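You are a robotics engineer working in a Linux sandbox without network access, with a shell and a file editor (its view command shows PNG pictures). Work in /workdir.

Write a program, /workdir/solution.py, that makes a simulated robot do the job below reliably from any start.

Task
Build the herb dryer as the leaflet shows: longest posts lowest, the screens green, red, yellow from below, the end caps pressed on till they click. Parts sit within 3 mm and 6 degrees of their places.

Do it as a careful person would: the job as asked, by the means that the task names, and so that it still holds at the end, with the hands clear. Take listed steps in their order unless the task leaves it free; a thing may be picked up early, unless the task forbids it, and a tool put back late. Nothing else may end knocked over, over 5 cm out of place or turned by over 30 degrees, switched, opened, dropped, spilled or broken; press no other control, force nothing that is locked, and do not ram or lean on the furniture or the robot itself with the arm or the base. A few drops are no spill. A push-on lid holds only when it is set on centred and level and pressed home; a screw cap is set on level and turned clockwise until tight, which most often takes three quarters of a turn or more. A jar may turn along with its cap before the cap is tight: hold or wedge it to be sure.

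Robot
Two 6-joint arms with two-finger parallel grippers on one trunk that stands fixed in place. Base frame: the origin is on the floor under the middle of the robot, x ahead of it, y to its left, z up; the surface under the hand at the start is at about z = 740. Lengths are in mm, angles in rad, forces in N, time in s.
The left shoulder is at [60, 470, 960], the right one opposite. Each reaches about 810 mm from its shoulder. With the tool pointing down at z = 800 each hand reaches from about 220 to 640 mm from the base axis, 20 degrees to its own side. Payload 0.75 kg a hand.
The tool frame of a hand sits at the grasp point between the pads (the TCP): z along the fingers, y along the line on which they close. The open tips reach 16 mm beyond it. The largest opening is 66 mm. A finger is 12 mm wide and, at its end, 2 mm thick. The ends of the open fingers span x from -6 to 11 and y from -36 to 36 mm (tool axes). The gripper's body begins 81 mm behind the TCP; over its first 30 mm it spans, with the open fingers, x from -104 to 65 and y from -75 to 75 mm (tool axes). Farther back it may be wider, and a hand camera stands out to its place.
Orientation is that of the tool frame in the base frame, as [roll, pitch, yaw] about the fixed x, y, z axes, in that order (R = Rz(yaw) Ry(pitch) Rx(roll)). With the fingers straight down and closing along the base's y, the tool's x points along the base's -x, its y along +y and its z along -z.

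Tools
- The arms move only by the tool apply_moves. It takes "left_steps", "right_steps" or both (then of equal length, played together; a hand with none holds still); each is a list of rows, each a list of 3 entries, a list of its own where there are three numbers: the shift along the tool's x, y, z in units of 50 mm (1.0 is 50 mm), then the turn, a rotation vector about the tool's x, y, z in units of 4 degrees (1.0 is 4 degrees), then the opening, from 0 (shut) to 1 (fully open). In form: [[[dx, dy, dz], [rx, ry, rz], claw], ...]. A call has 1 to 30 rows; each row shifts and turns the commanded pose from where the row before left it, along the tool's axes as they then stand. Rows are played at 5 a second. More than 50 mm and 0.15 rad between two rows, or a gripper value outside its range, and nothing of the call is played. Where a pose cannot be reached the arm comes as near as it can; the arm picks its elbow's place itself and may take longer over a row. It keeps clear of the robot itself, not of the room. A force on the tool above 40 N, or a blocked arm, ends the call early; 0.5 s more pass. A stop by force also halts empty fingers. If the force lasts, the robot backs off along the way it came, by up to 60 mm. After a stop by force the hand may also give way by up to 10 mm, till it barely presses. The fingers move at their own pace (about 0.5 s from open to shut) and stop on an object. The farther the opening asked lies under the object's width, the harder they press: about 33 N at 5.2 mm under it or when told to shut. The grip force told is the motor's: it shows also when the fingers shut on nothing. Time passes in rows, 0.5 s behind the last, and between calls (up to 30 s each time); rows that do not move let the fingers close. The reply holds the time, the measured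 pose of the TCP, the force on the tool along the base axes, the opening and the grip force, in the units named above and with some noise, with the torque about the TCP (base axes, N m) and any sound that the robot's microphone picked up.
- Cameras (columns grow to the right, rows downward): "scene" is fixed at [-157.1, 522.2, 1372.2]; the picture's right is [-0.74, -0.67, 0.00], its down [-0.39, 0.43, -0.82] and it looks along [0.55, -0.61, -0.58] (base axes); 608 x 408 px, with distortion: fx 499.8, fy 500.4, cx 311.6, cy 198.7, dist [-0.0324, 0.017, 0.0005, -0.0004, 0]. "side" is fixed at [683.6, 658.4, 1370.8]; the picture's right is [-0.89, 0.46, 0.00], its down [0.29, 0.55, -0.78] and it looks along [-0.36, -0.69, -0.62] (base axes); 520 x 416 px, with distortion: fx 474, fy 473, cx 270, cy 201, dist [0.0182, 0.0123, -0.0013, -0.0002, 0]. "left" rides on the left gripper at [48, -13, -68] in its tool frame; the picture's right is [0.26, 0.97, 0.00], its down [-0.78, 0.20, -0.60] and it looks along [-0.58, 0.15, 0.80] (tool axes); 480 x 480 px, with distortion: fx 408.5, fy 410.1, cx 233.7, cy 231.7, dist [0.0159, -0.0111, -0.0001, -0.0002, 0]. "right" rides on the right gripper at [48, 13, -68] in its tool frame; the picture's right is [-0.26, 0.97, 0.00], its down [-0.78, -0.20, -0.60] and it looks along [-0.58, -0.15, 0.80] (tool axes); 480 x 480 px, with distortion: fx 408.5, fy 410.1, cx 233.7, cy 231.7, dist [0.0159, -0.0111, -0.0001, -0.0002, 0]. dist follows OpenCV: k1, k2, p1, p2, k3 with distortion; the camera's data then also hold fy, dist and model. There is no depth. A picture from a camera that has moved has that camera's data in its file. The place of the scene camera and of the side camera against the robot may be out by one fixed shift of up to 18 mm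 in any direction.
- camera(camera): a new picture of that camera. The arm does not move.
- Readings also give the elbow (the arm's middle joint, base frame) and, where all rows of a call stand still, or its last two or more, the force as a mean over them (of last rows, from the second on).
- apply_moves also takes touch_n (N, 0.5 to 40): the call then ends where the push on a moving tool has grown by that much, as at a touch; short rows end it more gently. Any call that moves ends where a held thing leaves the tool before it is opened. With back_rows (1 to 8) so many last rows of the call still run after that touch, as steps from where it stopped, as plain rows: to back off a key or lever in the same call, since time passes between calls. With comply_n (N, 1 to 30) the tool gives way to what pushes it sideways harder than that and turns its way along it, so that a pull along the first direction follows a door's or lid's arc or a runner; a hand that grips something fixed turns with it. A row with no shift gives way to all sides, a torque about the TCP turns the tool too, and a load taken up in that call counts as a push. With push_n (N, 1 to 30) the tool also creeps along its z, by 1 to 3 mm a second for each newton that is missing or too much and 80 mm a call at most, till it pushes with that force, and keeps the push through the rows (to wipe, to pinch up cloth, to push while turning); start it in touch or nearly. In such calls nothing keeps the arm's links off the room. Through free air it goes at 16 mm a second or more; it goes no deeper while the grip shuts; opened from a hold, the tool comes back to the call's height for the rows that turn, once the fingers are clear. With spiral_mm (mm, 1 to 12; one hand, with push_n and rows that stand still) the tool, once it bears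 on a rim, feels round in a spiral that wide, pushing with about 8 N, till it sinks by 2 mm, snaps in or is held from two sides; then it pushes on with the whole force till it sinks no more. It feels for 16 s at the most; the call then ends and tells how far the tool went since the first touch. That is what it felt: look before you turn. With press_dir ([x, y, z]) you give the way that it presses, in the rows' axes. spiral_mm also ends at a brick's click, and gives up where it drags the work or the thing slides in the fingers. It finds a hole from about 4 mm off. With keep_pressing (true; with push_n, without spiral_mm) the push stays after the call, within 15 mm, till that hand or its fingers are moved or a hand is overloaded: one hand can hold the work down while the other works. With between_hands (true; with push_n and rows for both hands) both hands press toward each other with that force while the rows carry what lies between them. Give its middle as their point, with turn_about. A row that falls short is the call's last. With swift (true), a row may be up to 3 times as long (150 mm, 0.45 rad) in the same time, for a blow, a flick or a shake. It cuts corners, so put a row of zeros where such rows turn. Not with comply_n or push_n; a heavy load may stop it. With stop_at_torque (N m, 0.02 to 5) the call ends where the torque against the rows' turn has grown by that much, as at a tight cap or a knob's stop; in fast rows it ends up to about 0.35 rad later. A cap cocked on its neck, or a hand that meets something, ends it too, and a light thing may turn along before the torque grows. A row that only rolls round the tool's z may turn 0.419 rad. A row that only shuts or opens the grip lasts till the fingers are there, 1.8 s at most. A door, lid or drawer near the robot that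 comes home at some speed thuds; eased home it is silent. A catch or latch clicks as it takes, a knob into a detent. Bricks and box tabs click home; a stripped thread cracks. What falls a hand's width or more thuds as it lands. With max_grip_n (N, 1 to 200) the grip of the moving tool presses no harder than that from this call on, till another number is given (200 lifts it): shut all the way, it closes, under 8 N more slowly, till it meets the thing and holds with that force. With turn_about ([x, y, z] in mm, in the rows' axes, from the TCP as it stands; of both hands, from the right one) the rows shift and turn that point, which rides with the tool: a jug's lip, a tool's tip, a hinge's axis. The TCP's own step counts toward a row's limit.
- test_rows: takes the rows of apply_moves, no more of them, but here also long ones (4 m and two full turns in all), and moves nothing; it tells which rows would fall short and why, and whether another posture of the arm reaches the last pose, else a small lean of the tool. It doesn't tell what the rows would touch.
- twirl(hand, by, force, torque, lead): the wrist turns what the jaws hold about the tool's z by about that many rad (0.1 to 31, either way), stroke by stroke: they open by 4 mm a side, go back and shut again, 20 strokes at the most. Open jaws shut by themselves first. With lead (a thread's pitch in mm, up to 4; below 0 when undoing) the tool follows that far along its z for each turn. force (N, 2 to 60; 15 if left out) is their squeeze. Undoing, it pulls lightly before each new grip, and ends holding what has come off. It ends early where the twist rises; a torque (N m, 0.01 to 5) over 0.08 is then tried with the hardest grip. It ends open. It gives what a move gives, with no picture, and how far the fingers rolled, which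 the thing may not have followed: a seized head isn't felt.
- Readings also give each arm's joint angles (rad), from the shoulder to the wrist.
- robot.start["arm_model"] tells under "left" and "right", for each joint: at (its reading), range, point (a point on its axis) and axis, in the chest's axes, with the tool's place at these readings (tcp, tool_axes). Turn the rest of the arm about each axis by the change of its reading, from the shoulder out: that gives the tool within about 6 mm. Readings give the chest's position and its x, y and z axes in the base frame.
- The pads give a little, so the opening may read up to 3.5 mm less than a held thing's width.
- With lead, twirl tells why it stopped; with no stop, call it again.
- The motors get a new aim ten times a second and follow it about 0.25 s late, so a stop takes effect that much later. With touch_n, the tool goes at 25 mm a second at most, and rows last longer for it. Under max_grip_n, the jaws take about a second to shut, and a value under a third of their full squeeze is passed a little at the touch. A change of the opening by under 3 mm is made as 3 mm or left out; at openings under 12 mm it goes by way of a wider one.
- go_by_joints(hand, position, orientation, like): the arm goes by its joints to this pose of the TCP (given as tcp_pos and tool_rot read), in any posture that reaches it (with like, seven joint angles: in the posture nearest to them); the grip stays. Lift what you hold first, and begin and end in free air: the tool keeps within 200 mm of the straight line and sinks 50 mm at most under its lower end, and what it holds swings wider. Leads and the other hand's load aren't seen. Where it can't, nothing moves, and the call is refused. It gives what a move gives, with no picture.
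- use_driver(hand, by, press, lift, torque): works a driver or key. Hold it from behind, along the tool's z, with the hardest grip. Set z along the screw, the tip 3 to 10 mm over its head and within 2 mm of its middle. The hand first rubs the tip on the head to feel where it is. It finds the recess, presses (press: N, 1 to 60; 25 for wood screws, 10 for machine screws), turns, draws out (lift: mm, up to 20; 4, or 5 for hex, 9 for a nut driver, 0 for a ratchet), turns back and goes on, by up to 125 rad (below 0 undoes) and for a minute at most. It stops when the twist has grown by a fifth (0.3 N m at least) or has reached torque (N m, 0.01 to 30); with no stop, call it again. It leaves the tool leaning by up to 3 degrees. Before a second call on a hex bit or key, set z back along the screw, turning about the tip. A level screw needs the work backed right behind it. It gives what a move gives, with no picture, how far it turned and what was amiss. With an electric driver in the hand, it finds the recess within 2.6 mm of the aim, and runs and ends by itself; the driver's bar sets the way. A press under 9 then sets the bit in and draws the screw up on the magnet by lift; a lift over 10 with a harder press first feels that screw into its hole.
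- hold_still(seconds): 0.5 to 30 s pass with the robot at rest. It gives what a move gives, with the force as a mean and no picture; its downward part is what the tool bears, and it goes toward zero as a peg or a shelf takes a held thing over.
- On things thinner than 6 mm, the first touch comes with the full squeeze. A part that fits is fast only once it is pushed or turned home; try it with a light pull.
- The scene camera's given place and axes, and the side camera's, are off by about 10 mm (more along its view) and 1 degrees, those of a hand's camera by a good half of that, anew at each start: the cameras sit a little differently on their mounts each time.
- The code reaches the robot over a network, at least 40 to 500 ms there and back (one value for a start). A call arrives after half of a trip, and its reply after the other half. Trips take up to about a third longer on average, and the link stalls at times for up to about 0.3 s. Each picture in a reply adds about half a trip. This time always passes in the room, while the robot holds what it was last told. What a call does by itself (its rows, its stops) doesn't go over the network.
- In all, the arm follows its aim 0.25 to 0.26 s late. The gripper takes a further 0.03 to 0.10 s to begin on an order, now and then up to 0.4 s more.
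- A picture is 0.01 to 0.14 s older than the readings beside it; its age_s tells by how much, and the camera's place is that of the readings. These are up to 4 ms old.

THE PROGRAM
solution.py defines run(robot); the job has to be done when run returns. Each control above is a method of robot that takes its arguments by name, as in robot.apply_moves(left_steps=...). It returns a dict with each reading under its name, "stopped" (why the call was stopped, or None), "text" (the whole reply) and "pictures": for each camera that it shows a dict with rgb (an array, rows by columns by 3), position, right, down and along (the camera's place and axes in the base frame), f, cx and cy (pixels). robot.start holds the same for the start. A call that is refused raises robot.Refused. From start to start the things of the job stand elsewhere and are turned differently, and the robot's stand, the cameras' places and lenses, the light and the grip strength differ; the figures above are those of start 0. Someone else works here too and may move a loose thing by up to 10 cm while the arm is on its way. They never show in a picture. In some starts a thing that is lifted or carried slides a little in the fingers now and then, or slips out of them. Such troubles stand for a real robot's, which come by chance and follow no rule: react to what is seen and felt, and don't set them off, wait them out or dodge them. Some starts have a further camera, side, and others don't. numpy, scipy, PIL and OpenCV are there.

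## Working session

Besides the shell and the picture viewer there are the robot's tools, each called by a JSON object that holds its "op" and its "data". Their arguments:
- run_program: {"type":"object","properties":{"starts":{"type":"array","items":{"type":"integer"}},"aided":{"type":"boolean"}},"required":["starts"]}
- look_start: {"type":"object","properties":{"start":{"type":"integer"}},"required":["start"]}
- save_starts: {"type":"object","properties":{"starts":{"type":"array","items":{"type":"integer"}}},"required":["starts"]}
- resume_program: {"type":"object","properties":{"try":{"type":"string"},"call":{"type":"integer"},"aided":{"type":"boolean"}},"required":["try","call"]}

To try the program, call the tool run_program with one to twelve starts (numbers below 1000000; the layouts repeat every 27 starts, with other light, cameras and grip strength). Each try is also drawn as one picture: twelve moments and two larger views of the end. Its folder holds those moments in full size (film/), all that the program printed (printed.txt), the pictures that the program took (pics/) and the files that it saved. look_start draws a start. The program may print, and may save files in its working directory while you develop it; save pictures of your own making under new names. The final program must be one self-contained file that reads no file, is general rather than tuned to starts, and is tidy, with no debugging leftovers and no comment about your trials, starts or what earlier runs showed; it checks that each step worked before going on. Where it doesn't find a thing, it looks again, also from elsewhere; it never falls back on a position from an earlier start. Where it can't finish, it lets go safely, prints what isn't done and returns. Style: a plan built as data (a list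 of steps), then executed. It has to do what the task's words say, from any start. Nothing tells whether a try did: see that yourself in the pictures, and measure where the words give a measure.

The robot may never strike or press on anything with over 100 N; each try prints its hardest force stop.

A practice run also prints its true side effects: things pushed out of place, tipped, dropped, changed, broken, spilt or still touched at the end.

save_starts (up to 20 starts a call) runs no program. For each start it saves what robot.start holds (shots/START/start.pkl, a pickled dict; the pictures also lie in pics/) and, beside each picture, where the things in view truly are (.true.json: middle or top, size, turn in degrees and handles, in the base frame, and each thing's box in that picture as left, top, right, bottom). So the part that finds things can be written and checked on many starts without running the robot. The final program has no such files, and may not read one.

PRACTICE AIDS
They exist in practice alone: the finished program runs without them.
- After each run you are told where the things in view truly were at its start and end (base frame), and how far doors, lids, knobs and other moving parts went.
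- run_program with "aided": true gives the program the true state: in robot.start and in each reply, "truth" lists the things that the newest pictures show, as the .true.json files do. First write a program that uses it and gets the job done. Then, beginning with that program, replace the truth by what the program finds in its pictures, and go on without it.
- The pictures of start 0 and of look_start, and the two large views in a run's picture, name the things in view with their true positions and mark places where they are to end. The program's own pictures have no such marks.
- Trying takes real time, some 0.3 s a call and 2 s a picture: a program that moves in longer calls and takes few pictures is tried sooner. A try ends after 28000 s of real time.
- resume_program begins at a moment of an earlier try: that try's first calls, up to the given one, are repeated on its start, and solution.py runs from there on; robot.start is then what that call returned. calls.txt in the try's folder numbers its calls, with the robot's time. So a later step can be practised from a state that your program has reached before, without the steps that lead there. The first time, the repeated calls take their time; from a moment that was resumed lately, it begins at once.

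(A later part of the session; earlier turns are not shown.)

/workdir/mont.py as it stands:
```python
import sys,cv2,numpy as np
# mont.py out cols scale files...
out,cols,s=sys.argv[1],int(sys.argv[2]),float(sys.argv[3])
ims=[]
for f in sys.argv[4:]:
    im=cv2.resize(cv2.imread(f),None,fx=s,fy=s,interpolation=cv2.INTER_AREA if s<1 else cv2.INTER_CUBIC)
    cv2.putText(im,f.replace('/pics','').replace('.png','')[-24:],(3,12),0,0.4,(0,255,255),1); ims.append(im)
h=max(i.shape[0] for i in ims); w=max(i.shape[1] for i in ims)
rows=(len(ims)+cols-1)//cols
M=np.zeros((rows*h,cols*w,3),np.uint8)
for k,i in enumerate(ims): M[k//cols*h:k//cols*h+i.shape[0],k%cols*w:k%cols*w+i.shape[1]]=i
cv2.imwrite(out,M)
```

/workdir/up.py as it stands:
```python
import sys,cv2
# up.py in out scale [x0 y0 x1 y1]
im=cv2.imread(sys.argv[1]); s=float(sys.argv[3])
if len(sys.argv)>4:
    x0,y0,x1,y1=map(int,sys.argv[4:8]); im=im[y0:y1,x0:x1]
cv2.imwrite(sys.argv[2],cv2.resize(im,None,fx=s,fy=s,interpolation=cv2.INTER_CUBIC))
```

View /workdir/v/a.png

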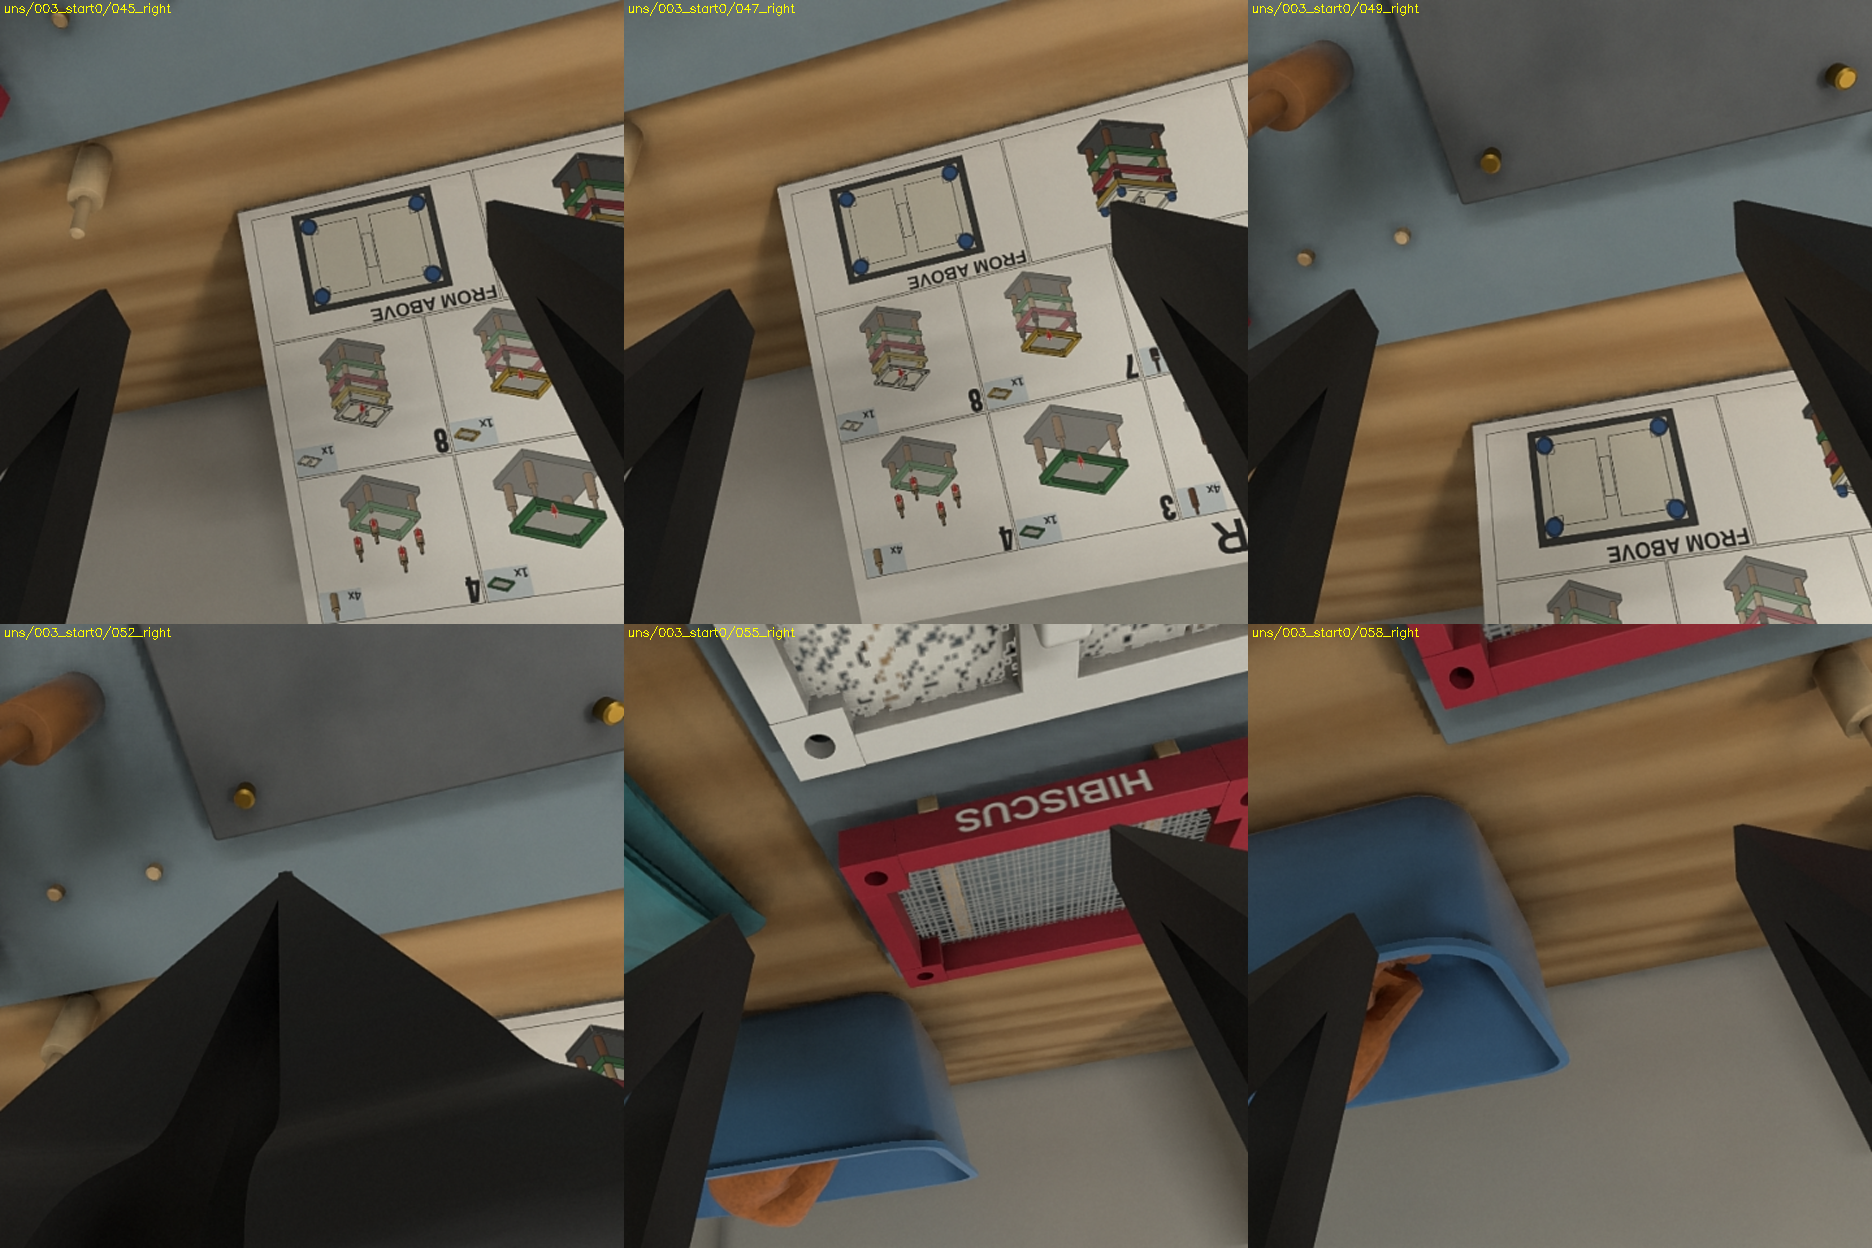

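```bash
mkdir -p /workdir/src /workdir/exp; cd /workdir; cat > src/kin0.py <<'E'
import time
import numpy as np
import cv2

def rot(v):
    return cv2.Rodrigues(np.asarray(v, float))[0]
def rotvec(R):
    from scipy.spatial.transform import Rotation
    return Rotation.from_matrix(R).as_rotvec()
def rx(a): c,s=np.cos(a),np.sin(a); return np.array([[1,0,0],[0,c,-s],[0,s,c]])
def ry(a): c,s=np.cos(a),np.sin(a); return np.array([[c,0,s],[0,1,0],[-s,0,c]])
def rz(a): c,s=np.cos(a),np.sin(a); return np.array([[c,-s,0],[s,c,0],[0,0,1]])
def frame(R=np.eye(3),p=(0,0,0)):
    T=np.eye(4); T[:3,:3]=R; T[:3,3]=p; return T
def inv(T): return frame(T[:3,:3].T,-T[:3,:3].T@T[:3,3])
def apply(T,P): return np.asarray(P,float)@T[:3,:3].T+T[:3,3]
def unit(v): v=np.asarray(v,float); return v/np.linalg.norm(v,axis=-1,keepdims=True)
R0=np.array([[0,0,1.],[0,1,0],[-1,0,0]])
SH={'left':np.array([60,470,960.]),'right':np.array([60,-470,960.])}
SG={'left':np.array([-1,1,1,-1,1,-1.]),'right':np.ones(6)}
LO=np.array([-3.054,-1.815,0.035,-3.054,-1.8326,-3.054]); HI=np.array([3.054,1.2217,3.107,3.054,2.199,3.054])
HAND=199.75
def fk(h,q):
    A=rz(q[0]); e=SH[h]+A@ry(q[1])@[60,0,300]
    F=A@ry(q[1]+q[2]-np.pi/2); w=e+300*F[:,0]
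    R=F@rx(q[3])@ry(q[4])@rx(q[5])@R0
    return frame(R,w+HAND*R[:,2])
def ik(h,T,near=None,margin=0.02):
    w=T[:3,3]-HAND*T[:3,2]-SH[h]; r=np.hypot(w[0],w[1]); d=np.hypot(r,w[2]); a=np.hypot(60,300)
    if d>a+300-1: return None
    q0=np.arctan2(w[1],w[0]); up=np.arctan2(r,w[2])-np.arccos((a*a+d*d-9e4)/(2*a*d))
    q1=up-np.arctan2(60,300); pitch=np.arctan2(a*np.cos(up)-w[2],r-a*np.sin(up)); q2=pitch+np.pi/2-q1
    M=(rz(q0)@ry(pitch)).T@T[:3,:3]@R0.T
    best=None
    for s in (1,-1):
        q=np.array([q0,q1,q2,np.arctan2(s*M[1,0],-s*M[2,0]),s*np.arccos(np.clip(M[0,0],-1,1)),np.arctan2(s*M[0,1],s*M[0,2])])
        if np.any(q<LO+margin) or np.any(q>HI-margin): continue
        c=abs(q[3]) if near is None else np.abs(q-near).sum()
        if best is None or c<best[0]: best=(c,q)
    return None if best is None else best[1]
def readpose(r,h):
    a=r[h+'_tool_rot']; return frame(rz(a[2])@ry(a[1])@rx(a[0]),r[h+'_tcp_pos'])
def readq(r,h): return np.array(r[h+'_joint angles'])[[0,1,3,4,5,6]]*SG[h]
def tool(h,p,tilt,yaw=0,roll=0):
    d=np.asarray(p,float)-SH[h]
    return frame(rz(np.arctan2(d[1],d[0])+np.radians(yaw))@ry(np.radians(90-tilt))@R0@rz(np.radians(roll)),p)
def row(A,B,claw):
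    D=inv(A)@B
    return [list(map(float,D[:3,3]/50)),list(map(float,np.degrees(rotvec(D[:3,:3]))/4)),float(claw)]
CAM={h:None for h in SH}
for h,s in (('left',-1),('right',1)):
    p=np.array([48,13*s,-68.]); z=unit(-p); x=unit([-13*s,48,0]); CAM[h]=frame(np.c_[x,np.cross(z,x),z],p)
E
cat > exp/e2.py <<'E'
import pickle
class Arm:
    def __init__(s,robot,h):
        s.robot,s.h=robot,h; s.T=readpose(robot.start,h); s.q=ik(h,s.T,readq(robot.start,h)); s.claw=1.
    def goq(s,q1,claw=None,hold=0):
        if claw is not None: s.claw=claw
        for n in range(1,200):
            Ts=[fk(s.h,s.q+(q1-s.q)*k/n) for k in range(n+1)]
            rows=[row(a,b,s.claw) for a,b in zip(Ts,Ts[1:])]
            if max(np.linalg.norm(r[0]) for r in rows)<0.9 and max(np.linalg.norm(r[1]) for r in rows)<2.0 and np.abs(q1-s.q).max()/n<0.2: break
        rows+=[[[0,0,0],[0,0,0],s.claw]]*hold
        for i in range(0,len(rows),30): r=s.robot.apply_moves(**{s.h+'_steps':rows[i:i+30]})
        s.q,s.T,s.r=q1,Ts[-1],r
        LOG.append(dict(kind='move',h=s.h,cmd=q1,r={k:v for k,v in r.items() if k!='truth'}))
        print(s.h,np.round(s.T[:3,3]),'qerr',np.round((readq(r,s.h)-q1)*1000),'perr',np.round(readpose(r,s.h)[:3,3]-s.T[:3,3],1),r['stopped'])
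        return r
    def go(s,T,**k):
        q=ik(s.h,T,s.q)
        if q is None: print('unreachable',T[:3,3]); return None
        return s.goq(q,**k)
    def pic(s,tag='',cam=None):
        p=s.robot.camera(camera=cam or s.h)['pictures'][cam or s.h]
        LOG.append(dict(kind='pic',h=s.h,tag=tag,cmd=s.q,claw=s.claw,pic=p,cam=cam or s.h))
LOG=[]
BODY=np.array([[x,y,z] for x in(-104,65) for y in(-75,75) for z in(-81,-120)]+[[0,36,16],[0,-36,16]])
def lookat(h,target,dist,tilt,yaw,roll):
    R=tool(h,target,tilt,yaw,roll)[:3,:3]
    p=np.array(target,float)-R@CAM[h][:3,2]*dist-R@CAM[h][:3,3]
    return frame(R,p)
def run(robot):
    rng=np.random.default_rng(1)
    T=robot.start['truth']; g=[t for t in T if 'green' in t['name']][0]['centre']
    c=np.array([g[0]+100,g[1]-305,768.])
    arms={h:Arm(robot,h) for h in SH}
    for h in arms: arms[h].go(tool(h,[330,380 if h=='left' else -420,1020],10))
    for h,a in arms.items():
        n=0
        while n<26:
            tg=c+np.r_[rng.uniform(-30,30),rng.uniform(-40,40),0]
            Tt=lookat(h,tg,rng.uniform(170,380),rng.uniform(-20,45),rng.uniform(-50,50),rng.uniform(-70,70) if n%3 else 0)
            q=ik(h,Tt,a.q,0.05)
            if q is None or abs(q[3])>1.3 or q[4]<0.25: continue
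            if min(apply(fk(h,a.q+(q-a.q)*k/10),BODY)[:,2].min() for k in range(11))<860: continue
            a.goq(q,hold=1); a.pic('plate'); n+=1
        a.go(tool(h,[330,380 if h=='left' else -420,1020],10))
    pickle.dump(LOG,open('log.pkl','wb'))
E
cat src/kin0.py exp/e2.py > solution.py
python3 - <<'E'
import sys,pickle; sys.path.insert(0,'src')
from kin0 import *
for s in range(4):
    st=pickle.load(open(f'shots/{s}/start.pkl','rb'))
    for h in SH:
        T=readpose(st,h); q=readq(st,h); D=inv(fk(h,q))@T
        p=st['pictures'][h]; C=inv(T)@frame(np.c_[p['right'],p['down'],p['along']],p['position'])
        print(h,D[:3,3].round(2),rotvec(D[:3,:3]).round(4),(ik(h,T,q)-q).round(4),C[:3,3].round(1),rotvec(CAM[h][:3,:3].T@C[:3,:3]).round(4))
print({s:list(pickle.load(open(f'shots/{s}/start.pkl','rb'))['pictures']) for s in range(40) if len(pickle.load(open(f'shots/{s}/start.pkl','rb'))['pictures'])!=4})
E
```

```text
left [0.23 0.28 0.06] [-0.0004 -0.0012 -0.0027] [-0.     -0.0018  0.0025  0.0009 -0.0016 -0.0027] [ 49.1 -11.8 -67. ] [-0.0071 -0.003   0.0052]
right [-0.05 -0.13 -0.39] [-0.0006 -0.0008  0.0004] [-0.0001 -0.001   0.0003 -0.0003 -0.0002  0.0002] [ 48.1  13.4 -67.7] [-0.0071  0.0035 -0.0055]
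left [0.19 0.34 0.73] [-0.0019  0.0008 -0.0007] [-0.0001 -0.0003  0.0029  0.0007 -0.0006 -0.0007] [ 46.9 -11.6 -67.4] [-0.0086 -0.0033  0.0049]
right [ 0.65  0.11 -0.05] [-0.0009 -0.0006  0.0006] [ 0.0012 -0.002   0.0029  0.0001 -0.0021  0.0018] [ 47.   12.7 -68. ] [-0.0076  0.0035 -0.0043]
left [ 0.25  0.75 -0.06] [-0.0006 -0.0002 -0.0004] [ 0.0002 -0.0027  0.0038  0.0004 -0.0007 -0.0002] [ 48.  -14.2 -66.7] [-0.0087 -0.0019  0.0049]
right [ 0.61 -0.27 -0.19] [0.0006 0.0004 0.0014] [ 0.0007 -0.0016  0.0016 -0.0001  0.0007  0.0021] [ 48.1  12.2 -67.8] [-0.0086  0.0041 -0.0041]
left [0.47 0.26 0.28] [-0.0002  0.0006 -0.0014] [-0.0003 -0.0012  0.0026 -0.0003 -0.0009 -0.0016] [ 46.6 -11.2 -67.1] [-0.0089 -0.0039  0.0055]
right [-0.12 -0.5   0.45] [ 0.0009 -0.0006 -0.0006] [-0.0005 -0.001   0.0031 -0.001  -0.0017 -0.0011] [ 47.1  13.  -67.7] [-0.0084  0.0014 -0.0033]
{}
```

{"op": "run_program", "data": {"starts": [0,6,23,7], "aided": true}}

```text
start 0: the program ran to its end; ended at 137 s after 108 calls; force stops 0; side effects: none; picture: runs/004_start0/film.png
truly, at the start (base frame, mm): long post middle [540.0, 88.0, 794.0], turned -90.0 degrees; long post middle [460.0, -220.0, 794.0], turned -90.0 degrees; long post middle [380.0, 140.0, 794.0], turned -90.0 degrees; long post middle [460.0, -168.0, 794.0], turned -90.0 degrees; green drying screen middle [360.0, 265.0, 769.0], turned -90.0 degrees; medium post middle [623.0, -251.0, 775.0], turned 136.0 degrees; medium post middle [273.0, 245.0, 787.0], turned 19.0 degrees; medium post middle [300.0, -233.0, 787.0], turned 107.0 degrees; medium post middle [375.0, 75.0, 787.0], turned 112.0 degrees; red drying screen middle [510.0, -345.0, 769.0], turned -90.0 degrees; short post middle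 [408.0, -191.0, 784.0], turned -51.0 degrees; short post middle [276.0, 169.0, 784.0], turned -69.0 degrees; short post middle [292.0, -116.0, 784.0], turned 159.0 degrees; short post middle [425.0, 114.0, 784.0], turned 81.0 degrees; yellow drying screen middle [510.0, 265.0, 769.0], turned -90.0 degrees; muslin cover middle [360.0, -345.0, 773.0], turned -90.0 degrees
truly, at the end (base frame, mm): long post middle [540.0, 88.0, 794.0], turned -90.0 degrees; long post middle [460.0, -220.0, 794.0], turned -90.0 degrees; long post middle [380.0, 140.0, 794.0], turned -90.0 degrees; long post middle [460.0, -168.0, 794.0], turned -90.0 degrees; green drying screen middle [360.0, 265.0, 769.0], turned -90.0 degrees; medium post middle [623.0, -251.0, 775.0], turned 136.0 degrees; medium post middle [273.0, 245.0, 787.0], turned 19.0 degrees; medium post middle [300.0, -233.0, 787.0], turned 107.0 degrees; medium post middle [375.0, 75.0, 787.0], turned 112.0 degrees; red drying screen middle [510.0, -345.0, 769.0], turned -90.0 degrees; short post middle [408.0, -191.0, 784.0], turned -51.0 degrees; short post middle [276.0, 169.0, 784.0], turned -69.0 degrees; short post middle [292.0, -116.0, 784.0], turned 159.0 degrees; short post middle [425.0, 114.0, 784.0], turned 81.0 degrees; yellow drying screen middle [510.0, 265.0, 769.0], turned -90.0 degrees; muslin cover middle [360.0, -345.0, 773.0], turned -90.0 degrees
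.4  -0.1 -13. ] None
left [382.  78. 956.] qerr [ -3.   4. -14.   9.   8.  -4.] perr [ 0.5 -1.1  1.9] None
left [ 330.  380. 1020.] qerr [-10.  18.  -9.   2.   1.   5.] perr [ 2.  -3.1 -2.3] None
right [376. -88. 884.] qerr [  5. -20.  12.   3.   6.   4.] perr [-4.3 -1.2  6.3] None
right [ 354. -104.  881.] qerr [ 5. 17. -6.  3.  4.  1.] perr [-1.8  0.8 -6. ] None
right [324. -75. 951.] qerr [ -6. -17.  15.  -2.  -2.  -2.] perr [ 0.8 -4.7  4. ] None
right [194. -90. 887.] qerr [-3.  8. -3. -2. 11. -4.] perr [ 2.5 -2.3 -2.1] None
right [ 381. -152.  939.] qerr [ -2. -18.  14.   3.  -5.  -3.] perr [-1.8 -2.4  4. ] None
right [293. -76. 901.] qerr [ -2. -19.   2.  -1.   3.  -6.] perr [ 1.  -1.   7.9] None
right [ 345. -136.  962.] qerr [ 4. 13. 16. -3. -6.  7.] perr [ -3.6  -1.8 -10.2] None
right [ 356. -209.  938.] qerr [ 1. 14. -3.  3.  3.  0.] perr [-0.8  1.3 -4.1] None
right [ 328. -113.  906.] qerr [ -1. -14.   4.   6.  11.  -3.] perr [-1.5 -2.2  4.6] None
right [409. -91. 943.] qerr [  1. -15.  15.   3.  -6.   4.] perr [-1.7 -0.2  4.2] None
right [422. -93. 919.] qerr [  3.  31. -11.   0.   7.   8.] perr [ -2.1   1.2 -12.9] None
right [489. -97. 880.] qerr [ 4. -4. -4.  5.  3.  5.] perr [-1.9  2.6  4.1] None
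right [ 419. -178.  926.] qerr [ 3. 25. -9.  1.  5. -6.] perr [-0.4  1.6 -9. ] None
right [ 337. -121.  952.] qerr [ -6.  15.   9.   4. -12.  -5.] perr [ 0.3 -1.7 -9.6] None
right [372. -76. 929.] qerr [ 5. -9.  3. -4. -1. -4.] perr [-1.5  0.8  4.4] None
right [ 414. -122. 1017.] qerr [ 4. 31.  1.  2. -0.  2.] perr [ -1.2   2.9 -15.2] None
right [287. -14. 888.] qerr [  1.  28. -10.  -2.   7.  -1.] perr [  0.2  -0.9 -10.4] None
right [373. -48. 904.] qerr [ 4. -7.  8. -5. -7.  1.] perr [-1.2  1.2  2. ] None
right [297.  25. 983.] qerr [-3. 25. 15.  0. -2. -7.] perr [  1.6  -2.8 -17.8] None
right [360. -92. 966.] qerr [  4.  28. -15.   2.   9.   3.] perr [-0.4  2.2 -8.6] None
right [ 377. -200.  971.] qerr [ 3. 20. -4.  4. -2.  2.] perr [-1.1  2.3 -7.3] None
right [ 330.  -81. 1018.] qerr [ 3. -7. -4. -3.  5. -2.] perr [-1.3 -0.6  4.1] None
right [ 306. -102.  887.] qerr [ -0.  21. -15.   3.   8.   2.] perr [ 0.7  1.  -5.7] None
right [384. -32. 882.] qerr [ 1. -7.  0. -4. -1. -2.] perr [0.3 0.4 3.6] None
right [347. -74. 947.] qerr [  6.  36. -29.  -4.  14.  -0.] perr [ 0.4  3.9 -9.2] None
right [329. -45. 945.] qerr [ 1. -6.  0. -0. -4. -3.] perr [0.4 0.7 3.5] None
right [ 330. -420. 1020.] qerr [-1. 12. -9. 16.  8. -5.] perr [ 1.   2.9 -0.3] None

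start 6: the program ran to its end; ended at 131 s after 108 calls; force stops 0; side effects: none; picture: runs/004_start6/film.png
truly, at the start (base frame, mm): long post middle [640.0, 138.0, 794.0], turned -90.0 degrees; long post middle [560.0, -170.0, 794.0], turned -90.0 degrees; long post middle [480.0, 190.0, 794.0], turned -90.0 degrees; long post middle [560.0, -118.0, 794.0], turned -90.0 degrees; green drying screen middle [460.0, 315.0, 769.0], turned -90.0 degrees; medium post middle [748.0, -304.0, 750.0], turned -82.0 degrees; medium post middle [352.0, 108.0, 775.0], turned 174.0 degrees; medium post middle [726.0, -205.0, 775.0], turned 159.0 degrees; medium post middle [402.0, 208.0, 787.0], turned -4.0 degrees; red drying screen middle [610.0, -295.0, 769.0], turned -90.0 degrees; short post middle [693.0, -140.0, 784.0], turned -40.0 degrees; short post middle [718.0, 242.0, 772.0], turned 140.0 degrees; short post middle [392.0, -182.0, 784.0], turned 46.0 degrees; short post middle [597.0, 202.0, 784.0], turned 100.0 degrees; yellow drying screen middle [610.0, 315.0, 769.0], turned -90.0 degrees; muslin cover middle [460.0, -295.0, 773.0], turned -90.0 degrees
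truly, at the end (base frame, mm): long post middle [640.0, 138.0, 794.0], turned -90.0 degrees; long post middle [560.0, -170.0, 794.0], turned -90.0 degrees; long post middle [480.0, 190.0, 794.0], turned -90.0 degrees; long post middle [560.0, -118.0, 794.0], turned -90.0 degrees; green drying screen middle [460.0, 315.0, 769.0], turned -90.0 degrees; medium post middle [748.0, -304.0, 750.0], turned -82.0 degrees; medium post middle [352.0, 108.0, 775.0], turned 174.0 degrees; medium post middle [726.0, -205.0, 775.0], turned 159.0 degrees; medium post middle [402.0, 208.0, 787.0], turned -4.0 degrees; red drying screen middle [610.0, -295.0, 769.0], turned -90.0 degrees; short post middle [693.0, -140.0, 784.0], turned -40.0 degrees; short post middle [718.0, 242.0, 772.0], turned 140.0 degrees; short post middle [392.0, -182.0, 784.0], turned 46.0 degrees; short post middle [597.0, 202.0, 784.0], turned 100.0 degrees; yellow drying screen middle [610.0, 315.0, 769.0], turned -90.0 degrees; muslin cover middle [460.0, -295.0, 773.0], turned -90.0 degrees
[ -4.  28. -10.  11.   2.  -4.] perr [ -0.3  -0.8 -11.2] None
left [ 330.  380. 1020.] qerr [  4.  15.  -9. -10.  -6.  12.] perr [ 3.3 -2.1 -1.1] None
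right [ 489. -110.  958.] qerr [-4. -2. -3.  8.  2.  4.] perr [ 0.4 -0.5  3. ] None
right [354. -62. 911.] qerr [ -7.  28.  -9.  11.   7. -22.] perr [  1.7  -0.9 -10.9] None
right [363.  19. 881.] qerr [ 1. -9. -2. 11.  7. -9.] perr [-1.3 -0.1  5.5] None
right [ 502. -183.  949.] qerr [-2. 35. -1.  9.  2. -1.] perr [ -1.5  -0.  -17.4] None
right [ 548. -116.  895.] qerr [ -6.   0. -12.  10.  11.  -6.] perr [ 0.9 -0.9  4.3] None
right [ 491. -194.  892.] qerr [  2.  38. -19.   8.  14.  -7.] perr [ -1.1   2.6 -13.1] None
right [376. -13. 975.] qerr [ -3.  -8.   1.   6.  -2. -10.] perr [ 0.4 -0.7  4.4] None
right [ 472. -105.  937.] qerr [-0. 33. -8.  5. -0. -3.] perr [ -0.6   1.6 -15.7] None
right [ 576. -231.  909.] qerr [  4. -12.   7.   8.  -6.  -2.] perr [-1.2  3.   6. ] None
right [375.  29. 923.] qerr [ -4. -11.   4.   4.   4.  -6.] perr [ 0.2 -1.9  5.2] None
right [ 506. -106.  889.] qerr [  2.  -4. -16.   7.   9.   3.] perr [0.1 3.  8.1] None
right [428.  -3. 929.] qerr [-3. 36. -8.  3.  6. -8.] perr [  0.2  -1.8 -18.1] None
right [ 526. -124.  898.] qerr [-1. -6. -0. 14.  5. -4.] perr [-1.8  1.7  4. ] None
right [420. -66. 879.] qerr [  0.  32. -12.   5.   7.  -5.] perr [ -0.6  -0.4 -13.9] None
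right [498. -71. 905.] qerr [  2.   4. -22.   7.  19.  -2.] perr [-1.2  2.2  4.4] None
right [ 472. -164.  903.] qerr [ 3. 26. -8.  9.  7. -4.] perr [ -2.3   2.1 -10.9] None
right [ 432. -173.  892.] qerr [ -2.  25. -11.   6.  16.  -5.] perr [-1.3  0.3 -8.4] None
right [424. -15. 911.] qerr [ -6. -21.  21.   9.  -6. -12.] perr [-0.6 -3.5  5.5] None
right [379.  43. 891.] qerr [ -1. -15.  11.   2.  -4.  -7.] perr [ 0.4 -0.8  5.8] None
right [ 504. -147.  962.] qerr [  1.  40. -21.   7.   5.  -1.] perr [  0.9   2.9 -15.8] None
right [379. -49. 954.] qerr [  0.  35. -21.   1.  14.  -2.] perr [  0.8   1.5 -12.7] None
right [409.   5. 934.] qerr [-3. -7. -3.  5.  7. -5.] perr [-0.  -0.8  5.4] None
right [360. 130. 933.] qerr [-3. -9.  5.  5.  3. -7.] perr [ 0.6 -1.5  4.2] None
right [ 407. -161.  960.] qerr [  2.  24. -10.   5.   5.  -4.] perr [-0.5  2.8 -8.1] None
right [ 498. -180.  966.] qerr [-2. -9.  2. 11.  5. -4.] perr [-2.2  0.3  4.2] None
right [466. -90. 952.] qerr [ 0. -5. -6. 10. 10. -3.] perr [-2.   0.5  4.8] None
right [ 330. -420. 1020.] qerr [ -7.  21. -16.  17.   8. -26.] perr [ 3.   2.2 -0.8] None

start 23: the program ran to its end; ended at 135 s after 108 calls; force stops 0; side effects: none; picture: runs/004_start23/film.png
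truly, at the start (base frame, mm): long post middle [590.0, -12.0, 794.0], turned -90.0 degrees; long post middle [510.0, -320.0, 794.0], turned -90.0 degrees; long post middle [430.0, 40.0, 794.0], turned -90.0 degrees; long post middle [510.0, -268.0, 794.0], turned -90.0 degrees; green drying screen middle [410.0, 165.0, 769.0], turned -90.0 degrees; medium post middle [652.0, -465.0, 787.0], turned -55.0 degrees; medium post middle [644.0, 6.0, 787.0], turned 109.0 degrees; medium post middle [357.0, -328.0, 787.0], turned 102.0 degrees; medium post middle [651.0, 137.0, 787.0], turned 58.0 degrees; red drying screen middle [560.0, -445.0, 769.0], turned -90.0 degrees; short post middle [343.0, -225.0, 784.0], turned -62.0 degrees; short post middle [325.0, 182.0, 784.0], turned -7.0 degrees; short post middle [648.0, -286.0, 784.0], turned 141.0 degrees; short post middle [669.0, -37.0, 772.0], turned 38.0 degrees; yellow drying screen middle [560.0, 165.0, 769.0], turned -90.0 degrees; muslin cover middle [410.0, -445.0, 773.0], turned -90.0 degrees
truly, at the end (base frame, mm): long post middle [590.0, -12.0, 794.0], turned -90.0 degrees; long post middle [510.0, -320.0, 794.0], turned -90.0 degrees; long post middle [430.0, 40.0, 794.0], turned -90.0 degrees; long post middle [510.0, -268.0, 794.0], turned -90.0 degrees; green drying screen middle [410.0, 165.0, 769.0], turned -90.0 degrees; medium post middle [652.0, -465.0, 787.0], turned -55.0 degrees; medium post middle [644.0, 6.0, 787.0], turned 109.0 degrees; medium post middle [357.0, -328.0, 787.0], turned 102.0 degrees; medium post middle [651.0, 137.0, 787.0], turned 58.0 degrees; red drying screen middle [560.0, -445.0, 769.0], turned -90.0 degrees; short post middle [343.0, -225.0, 784.0], turned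 -62.0 degrees; short post middle [325.0, 182.0, 784.0], turned -7.0 degrees; short post middle [648.0, -286.0, 784.0], turned 141.0 degrees; short post middle [669.0, -37.0, 772.0], turned 38.0 degrees; yellow drying screen middle [560.0, 165.0, 769.0], turned -90.0 degrees; muslin cover middle [410.0, -445.0, 773.0], turned -90.0 degrees
.4] None
left [423.  44. 930.] qerr [ 6. -4. -1. -8.  4.  6.] perr [0.9 1.6 3. ] None
left [ 330.  380. 1020.] qerr [ 4. 22. -9. -9. -6. 17.] perr [ 4.1 -2.  -2.9] None
right [ 423. -151. 1014.] qerr [-5. -6.  5.  5. -2. -2.] perr [ 0.2 -1.3  2.3] None
right [ 340. -134.  976.] qerr [-3. 23. -5.  2.  3. -5.] perr [ 0.9 -0.4 -8.1] None
right [ 323. -169.  963.] qerr [-1. 23. -8.  5.  1.  5.] perr [ 0.9  1.4 -7.1] None
right [ 407. -346.  878.] qerr [-1. 21. -5.  8.  7. -5.] perr [-1.4  1.3 -5.4] None
right [ 314. -270.  926.] qerr [-2. 14. -7.  5.  2. -4.] perr [ 0.5  0.8 -2.9] None
right [ 350. -183.  957.] qerr [ -1. -12.   8.   1.  -4.  -3.] perr [-1.2 -1.5  2.6] None
right [ 326. -167.  961.] qerr [ -3.  25. -13.   3.   9.  -6.] perr [ 1.1  0.7 -6.9] None
right [451. -95. 904.] qerr [ 2. -4. -2.  5.  5. -7.] perr [-1.4  0.4  2.9] None
right [ 427. -126.  901.] qerr [-4. 34. -8.  7.  1.  2.] perr [ -0.6  -0.9 -15.1] None
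right [ 307. -125.  949.] qerr [ -2.  24. -11.   4.   9.  -7.] perr [ 0.4  0.1 -7.2] None
right [ 344. -282.  897.] qerr [  5.  16. -11.  -0.  10.   8.] perr [-1.1  2.  -3. ] None
right [ 242. -133.  897.] qerr [ -4. -13.   4.   4.   1.  -6.] perr [ 0.4 -1.9  3.2] None
right [ 474. -211.  895.] qerr [  1. -10.  10.   6.  -4.  -0.] perr [-2.6  0.6  2.4] None
right [ 510. -323.  904.] qerr [-0. 30. -4.  8.  2. -4.] perr [ -1.9   1.5 -12.8] None
right [ 518. -267.  920.] qerr [ -5. -11.  15.   9.  -7.  -5.] perr [-2.2 -1.2  1.5] None
right [335. -87. 891.] qerr [ -0.  29. -11.   2.   9.  -4.] perr [ -0.2  -1.3 -10.5] None
right [ 367. -128. 1021.] qerr [ -0. -12.  13.   1.  -5.   1.] perr [-1.8 -1.8  2.5] None
right [443. -70. 933.] qerr [-2. -9. -7.  5.  3. -3.] perr [0.5 1.2 7.5] None
right [ 368. -138.  875.] qerr [  1.  27. -10.   3.  12.  10.] perr [-0.8 -1.4 -9.7] None
right [ 514. -260.  925.] qerr [ 1. -7.  5.  6.  1.  1.] perr [-1.9  1.3  2.2] None
right [ 520. -216.  916.] qerr [-2. -1. -2.  7.  1. -7.] perr [ 0.1 -0.3  2.2] None
right [ 373. -205. 1016.] qerr [ -5.  28. -10.   3.   4.  -7.] perr [ 2.8  0.5 -8.9] None
right [272. -43. 886.] qerr [  1.  -6. -13.  -2.  11.   3.] perr [1.7 2.1 7.1] None
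right [388.  28. 976.] qerr [ 6. -3.  1. -7.  2. -6.] perr [-2.   0.4  2.3] None
right [ 358. -125.  934.] qerr [ 4. 29. -8.  2.  6.  0.] perr [ -1.4   1.1 -10.7] None
right [ 460. -167.  894.] qerr [ 4. -8.  7.  3. -2. 11.] perr [-2.   1.4  2.8] None
right [ 330. -420. 1020.] qerr [ 2. 16. -6. 12.  6. -7.] perr [ 0.4  3.  -2.6] None

start 7: the program ran to its end; ended at 189 s after 108 calls; force stops 0; side effects: none; picture: runs/004_start7/film.png
truly, at the start (base frame, mm): long post middle [540.0, 38.0, 794.0], turned -90.0 degrees; long post middle [460.0, -270.0, 794.0], turned -90.0 degrees; long post middle [380.0, 90.0, 794.0], turned -90.0 degrees; long post middle [460.0, -218.0, 794.0], turned -90.0 degrees; green drying screen middle [360.0, 215.0, 769.0], turned -90.0 degrees; medium post middle [625.0, -337.0, 775.0], turned 126.0 degrees; medium post middle [266.0, 119.0, 787.0], turned -100.0 degrees; medium post middle [617.0, -278.0, 775.0], turned -50.0 degrees; medium post middle [596.0, 124.0, 787.0], turned 115.0 degrees; red drying screen middle [510.0, -395.0, 769.0], turned -90.0 degrees; short post middle [637.0, -235.0, 772.0], turned -146.0 degrees; short post middle [319.0, 80.0, 784.0], turned 59.0 degrees; short post middle [308.0, -214.0, 784.0], turned 162.0 degrees; short post middle [305.0, 40.0, 784.0], turned -165.0 degrees; yellow drying screen middle [510.0, 215.0, 769.0], turned -90.0 degrees; muslin cover middle [360.0, -395.0, 773.0], turned -90.0 degrees
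truly, at the end (base frame, mm): long post middle [540.0, 38.0, 794.0], turned -90.0 degrees; long post middle [460.0, -270.0, 794.0], turned -90.0 degrees; long post middle [380.0, 90.0, 794.0], turned -90.0 degrees; long post middle [460.0, -218.0, 794.0], turned -90.0 degrees; green drying screen middle [360.0, 215.0, 769.0], turned -90.0 degrees; medium post middle [625.0, -337.0, 775.0], turned 126.0 degrees; medium post middle [266.0, 119.0, 787.0], turned -100.0 degrees; medium post middle [617.0, -278.0, 775.0], turned -50.0 degrees; medium post middle [596.0, 124.0, 787.0], turned 115.0 degrees; red drying screen middle [510.0, -395.0, 769.0], turned -90.0 degrees; short post middle [637.0, -235.0, 772.0], turned -146.0 degrees; short post middle [319.0, 80.0, 784.0], turned 59.0 degrees; short post middle [308.0, -214.0, 784.0], turned 162.0 degrees; short post middle [305.0, 40.0, 784.0], turned -165.0 degrees; yellow drying screen middle [510.0, 215.0, 769.0], turned -90.0 degrees; muslin cover middle [360.0, -395.0, 773.0], turned -90.0 degrees
5.  24.  -7. -21.   4.  30.] perr [  1.5   1.4 -10.7] None
left [ 330.  380. 1020.] qerr [  6.  20.  -6. -14. -14.   7.] perr [ 4.6 -2.6 -3.3] None
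right [ 335.  -63. 1005.] qerr [ -5. -13.  22.  -4.  -9.  -5.] perr [ 2.  -4.3  0.9] None
right [ 356. -136.  966.] qerr [ -2.  29. -15.  -0.   9.  -3.] perr [ 1.4  0.9 -8.6] None
right [ 368. -243.  971.] qerr [  3.  20. -12.   3.   9.   3.] perr [-0.3  2.3 -4.3] None
right [ 329. -122. 1018.] qerr [-0. -1. -4. -1.  3. -3.] perr [-0.  -0.2  2.2] None
right [ 302. -144.  887.] qerr [ 1. 22. -4. -8. -0. 12.] perr [ 0.1 -0.6 -7.8] None
right [382. -78. 882.] qerr [  4. -14.  12.  -2.  -3.   2.] perr [-3.1 -0.6  4. ] None
right [ 347. -116.  947.] qerr [ -3.  24.  -3.  -2.  -2. -10.] perr [  1.7  -0.5 -10. ] None
right [330. -88. 945.] qerr [ -5. -15.  17.  -1.  -7.  -4.] perr [-0.2 -3.5  2.8] None
right [ 368. -196.  929.] qerr [-1. 25. -8.  6.  2. -3.] perr [ 0.2  1.7 -7.3] None
right [ 306. -146.  914.] qerr [ -5.  22. -12.   1.   8.  -8.] perr [ 2.4  0.5 -5. ] None
right [411. -51. 909.] qerr [ 4. -5.  1. -2.  1. -3.] perr [-1.2  0.3  2.2] None
right [ 224. -197.  896.] qerr [  5.  11.  -7. -21.   7.  22.] perr [ 1.3  0.6 -0.9] None
right [ 429. -198.  901.] qerr [ -3. -13.  17.   6. -10.  -3.] perr [-2.8 -1.7  1.3] None
right [320. -73. 964.] qerr [ 3. -8.  4.  1.  2.  5.] perr [-1.9 -0.5  3.4] None
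right [ 436. -141.  890.] qerr [ 2. -7. -0.  0.  8.  2.] perr [-1.9  0.6  4.1] None
right [358. -96. 920.] qerr [ -1.  36. -23.   4.  13.  -1.] perr [  0.2   1.6 -10.4] None
right [ 368. -138.  989.] qerr [ 8. 21.  9.  1.  2.  9.] perr [ -4.6   1.2 -11.3] None
right [234. -78. 904.] qerr [-1. 19. -9. -2.  7. -0.] perr [ 1.4 -0.2 -5.3] None
right [ 354. -106.  931.] qerr [  4. -13.   9.  -2.  -3.   2.] perr [-2.4 -0.5  3.4] None
right [300. -11. 932.] qerr [-0. 29. -8. -0. -0. -4.] perr [  0.4   0.7 -12.1] None
right [ 375. -121.  968.] qerr [  4. -10.   6.  -3.  -5.   4.] perr [-1.4  0.3  2.6] None
right [ 385. -122.  978.] qerr [  2. -12.  11.  -3.  -6.  -7.] perr [-1.5 -0.7  3.6] None
right [ 378. -204.  921.] qerr [ 2. 17. -7.  6. 10. -3.] perr [-0.9  1.1 -4.8] None
right [ 221. -196.  904.] qerr [ -4.  10. -10.   1.   5.  -6.] perr [ 1.7  0.9 -0.9] None
right [332. -83. 956.] qerr [ 2. -7.  6. -3. -3. -1.] perr [-0.9 -1.1  2. ] None
right [ 311.  -36. 1005.] qerr [ -1. -14.  15.  -2.  -3.  -6.] perr [-0.3 -3.3  3.3] None
right [ 330. -420. 1020.] qerr [ -0.  19. -11.  16.   2.  -3.] perr [ 2.2  3.7 -1.9] None
```

```bash
cd /workdir; ls runs; ls runs/*start6
```

```text
003_start0
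004_start0
004_start23
004_start6
004_start7
calls.txt
film
film.png
log.pkl
pics
printed.txt
solution.py
```

```bash
cd /workdir; ls runs/004_start0/pics/*.png | sed -n '5,60p' | xargs -n1 basename | tr '\n' ' '; F=$(ls runs/004_start0/pics/*.png | sed -n '5,56p' | awk 'NR%4==1' | head -12); python3 mont.py v/a.png 4 0.9 $F
```

```text
005_left.png 007_left.png 010_left.png 012_left.png 015_left.png 017_left.png 020_left.png 022_left.png 024_left.png 027_left.png 029_left.png 032_left.png 034_left.png 037_left.png 039_left.png 042_left.png 044_left.png 047_left.png 049_left.png 051_left.png 054_left.png 056_left.png 059_left.png 061_left.png 063_left.png 066_left.png 070_right.png 072_right.png 074_right.png 077_right.png 079_right.png 082_right.png 084_right.png 086_right.png 089_right.png 091_right.png 093_right.png 096_right.png 098_right.png 100_right.png 103_right.png 105_right.png 108_right.png 110_right.png 112_right.png 115_right.png 117_right.png 119_right.png 122_right.png 124_right.png 126_right.png 128_right.png 
```

View /workdir/v/a.png

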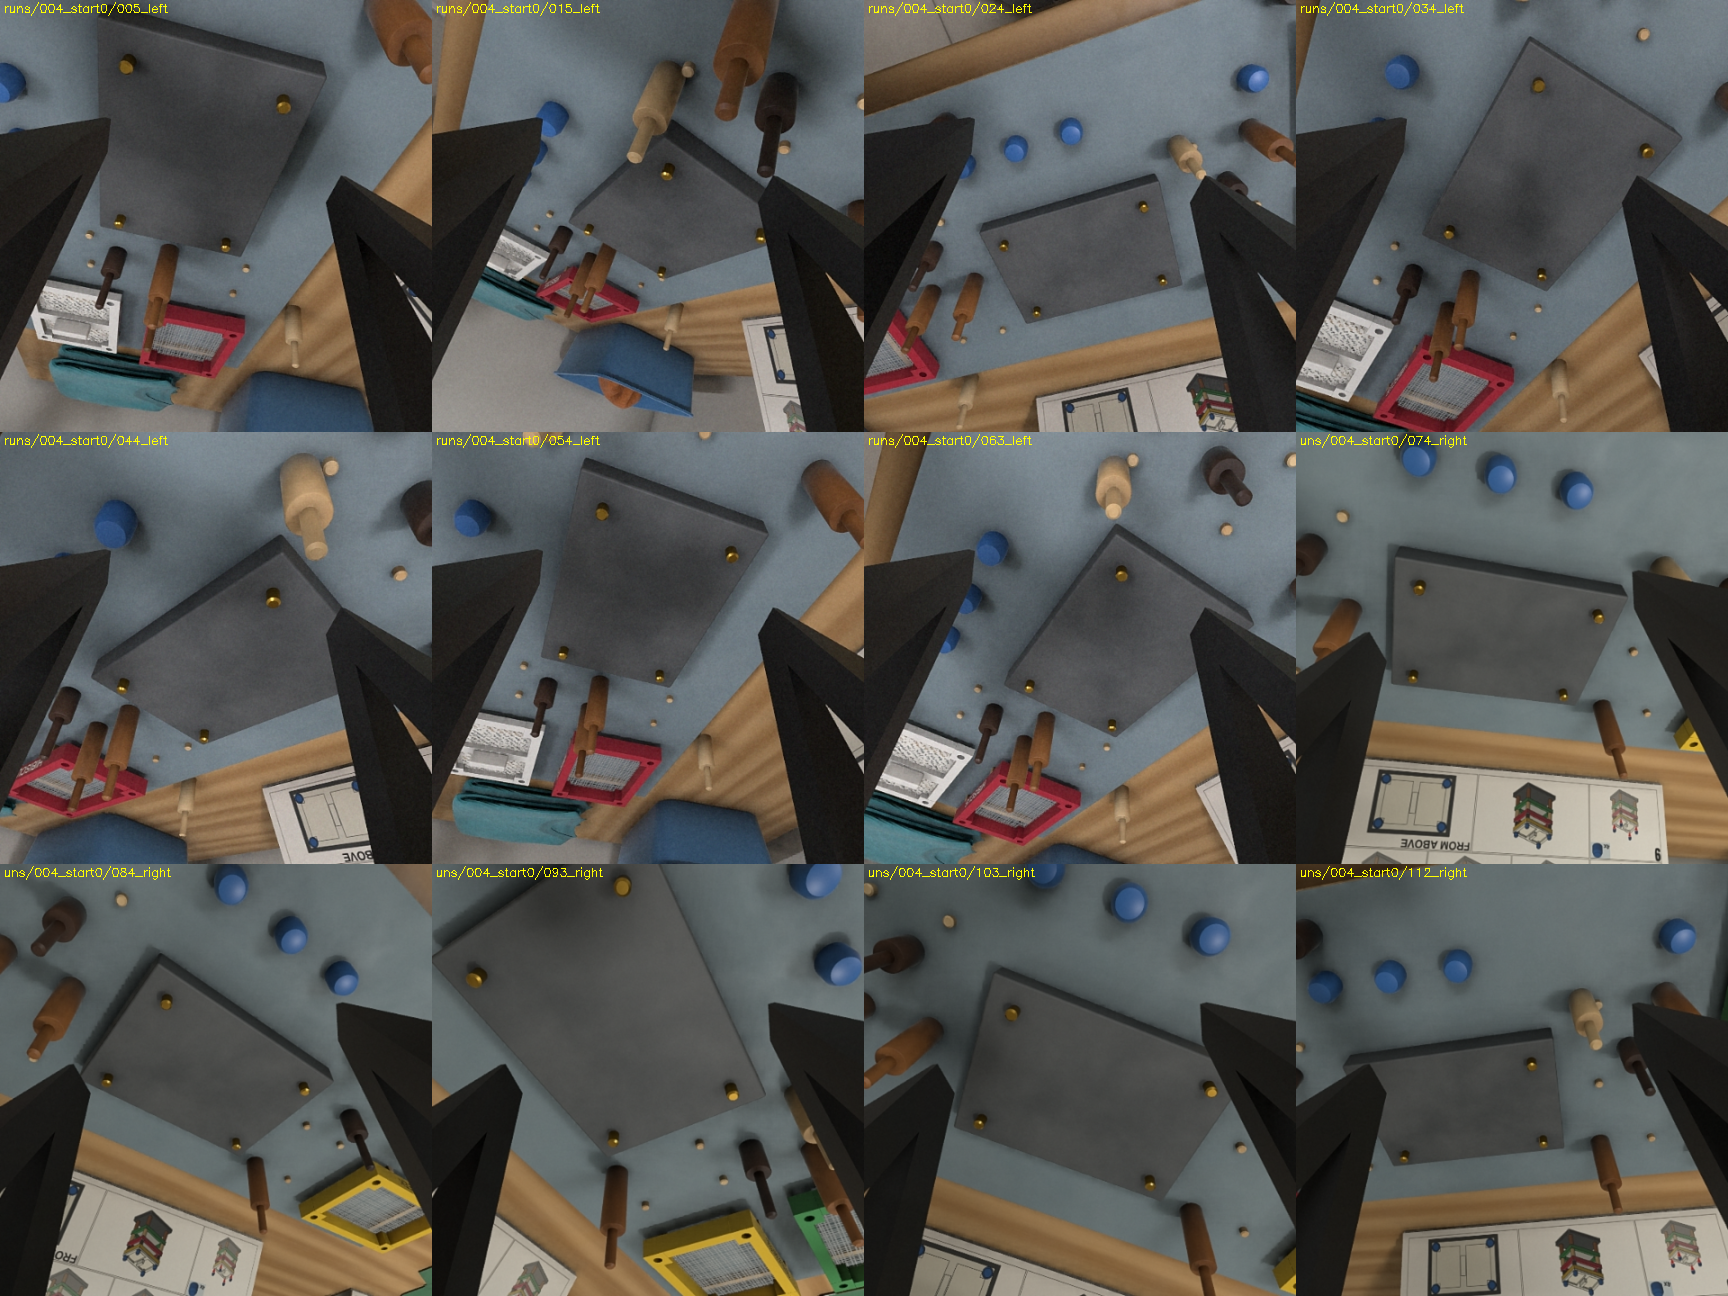

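```bash
cd /workdir; cat > t1.py <<'E'
import sys,pickle; sys.path.insert(0,'src')
from kin0 import *
st=pickle.load(open('shots/0/start.pkl','rb')); p=st['pictures']['right']
K=np.array([[p['f'],0,p['cx']],[0,p['fy'],p['cy']],[0,0,1]])
uv=lambda a:(np.array(a,float)+.5)/2.5-.5
from scipy.optimize import least_squares
T0=frame(np.c_[p['right'],p['down'],p['along']],p['position'])
def proj(T,P): return cv2.projectPoints(apply(inv(T),P),np.zeros(3),np.zeros(3),K,p['dist'])[0][:,0]
U=uv([(329,265),(176,302),(476,644),(355,667),(1153,321),(379,613),(252,450),(335,909),(532,352),(996,250),(597,582),(461,302),(1057,165),(560,620),(461,283),(1034,148),(426,64),(616,14)])
def pts(x):
    z,a,b,zs,A,B,zp,cx,cy,cy2=x[6:]
    return np.array([(380,-168,z),(380,-220,z),(540,-168,z),(540,-220,z),(380,88,z),(460,-168,836),(408,-191,817),(623,-251,810),(460-a,-40-b,zs),(460-a,-40+b,zs),(460+a,-40-b,zs),(460-A,-40-B,zp),(460-A,-40+B,zp),(460+A,-40-B,zp),(460-A,-40-B,752),(460-A,-40+B,752),(cx,cy,772),(cx,cy2,772)])
f=lambda x:(proj(T0@frame(rot(x[:3]),x[3:6]),pts(x))-U).ravel()
r=least_squares(f,[0]*6+[759,46,70,776,65,90,768,330,-120,-70]); print(r.x.round(2),r.fun.round(1))
E
python3 t1.py; python3 up.py runs/004_start0/pics/044_left.png v/a.png 4 40 0 400 240;
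```

```text
[-4.0000e-02 -4.0000e-02 -1.5000e-01  3.7810e+01 -3.8320e+01 -3.2890e+01
  7.7108e+02  6.0070e+01  7.8320e+01  7.4224e+02  8.7870e+01  9.4760e+01
  7.4660e+02  3.0528e+02 -1.2159e+02 -6.5600e+01] [  9.4  20.7  15.1  11.7  -5.4   8.8  -1.7   1.   11.6 -37.4  -6.4   3.4
   6.5   5.5  -7.8 -19.7  -4.4 -11.9  -7.4  10.1  -8.3   0.5  -1.6 -18.2
  -5.8   8.9  -4.2   7.9  -3.1  -8.3   4.9  18.   -0.6  -3.9   0.6   3.7]
```

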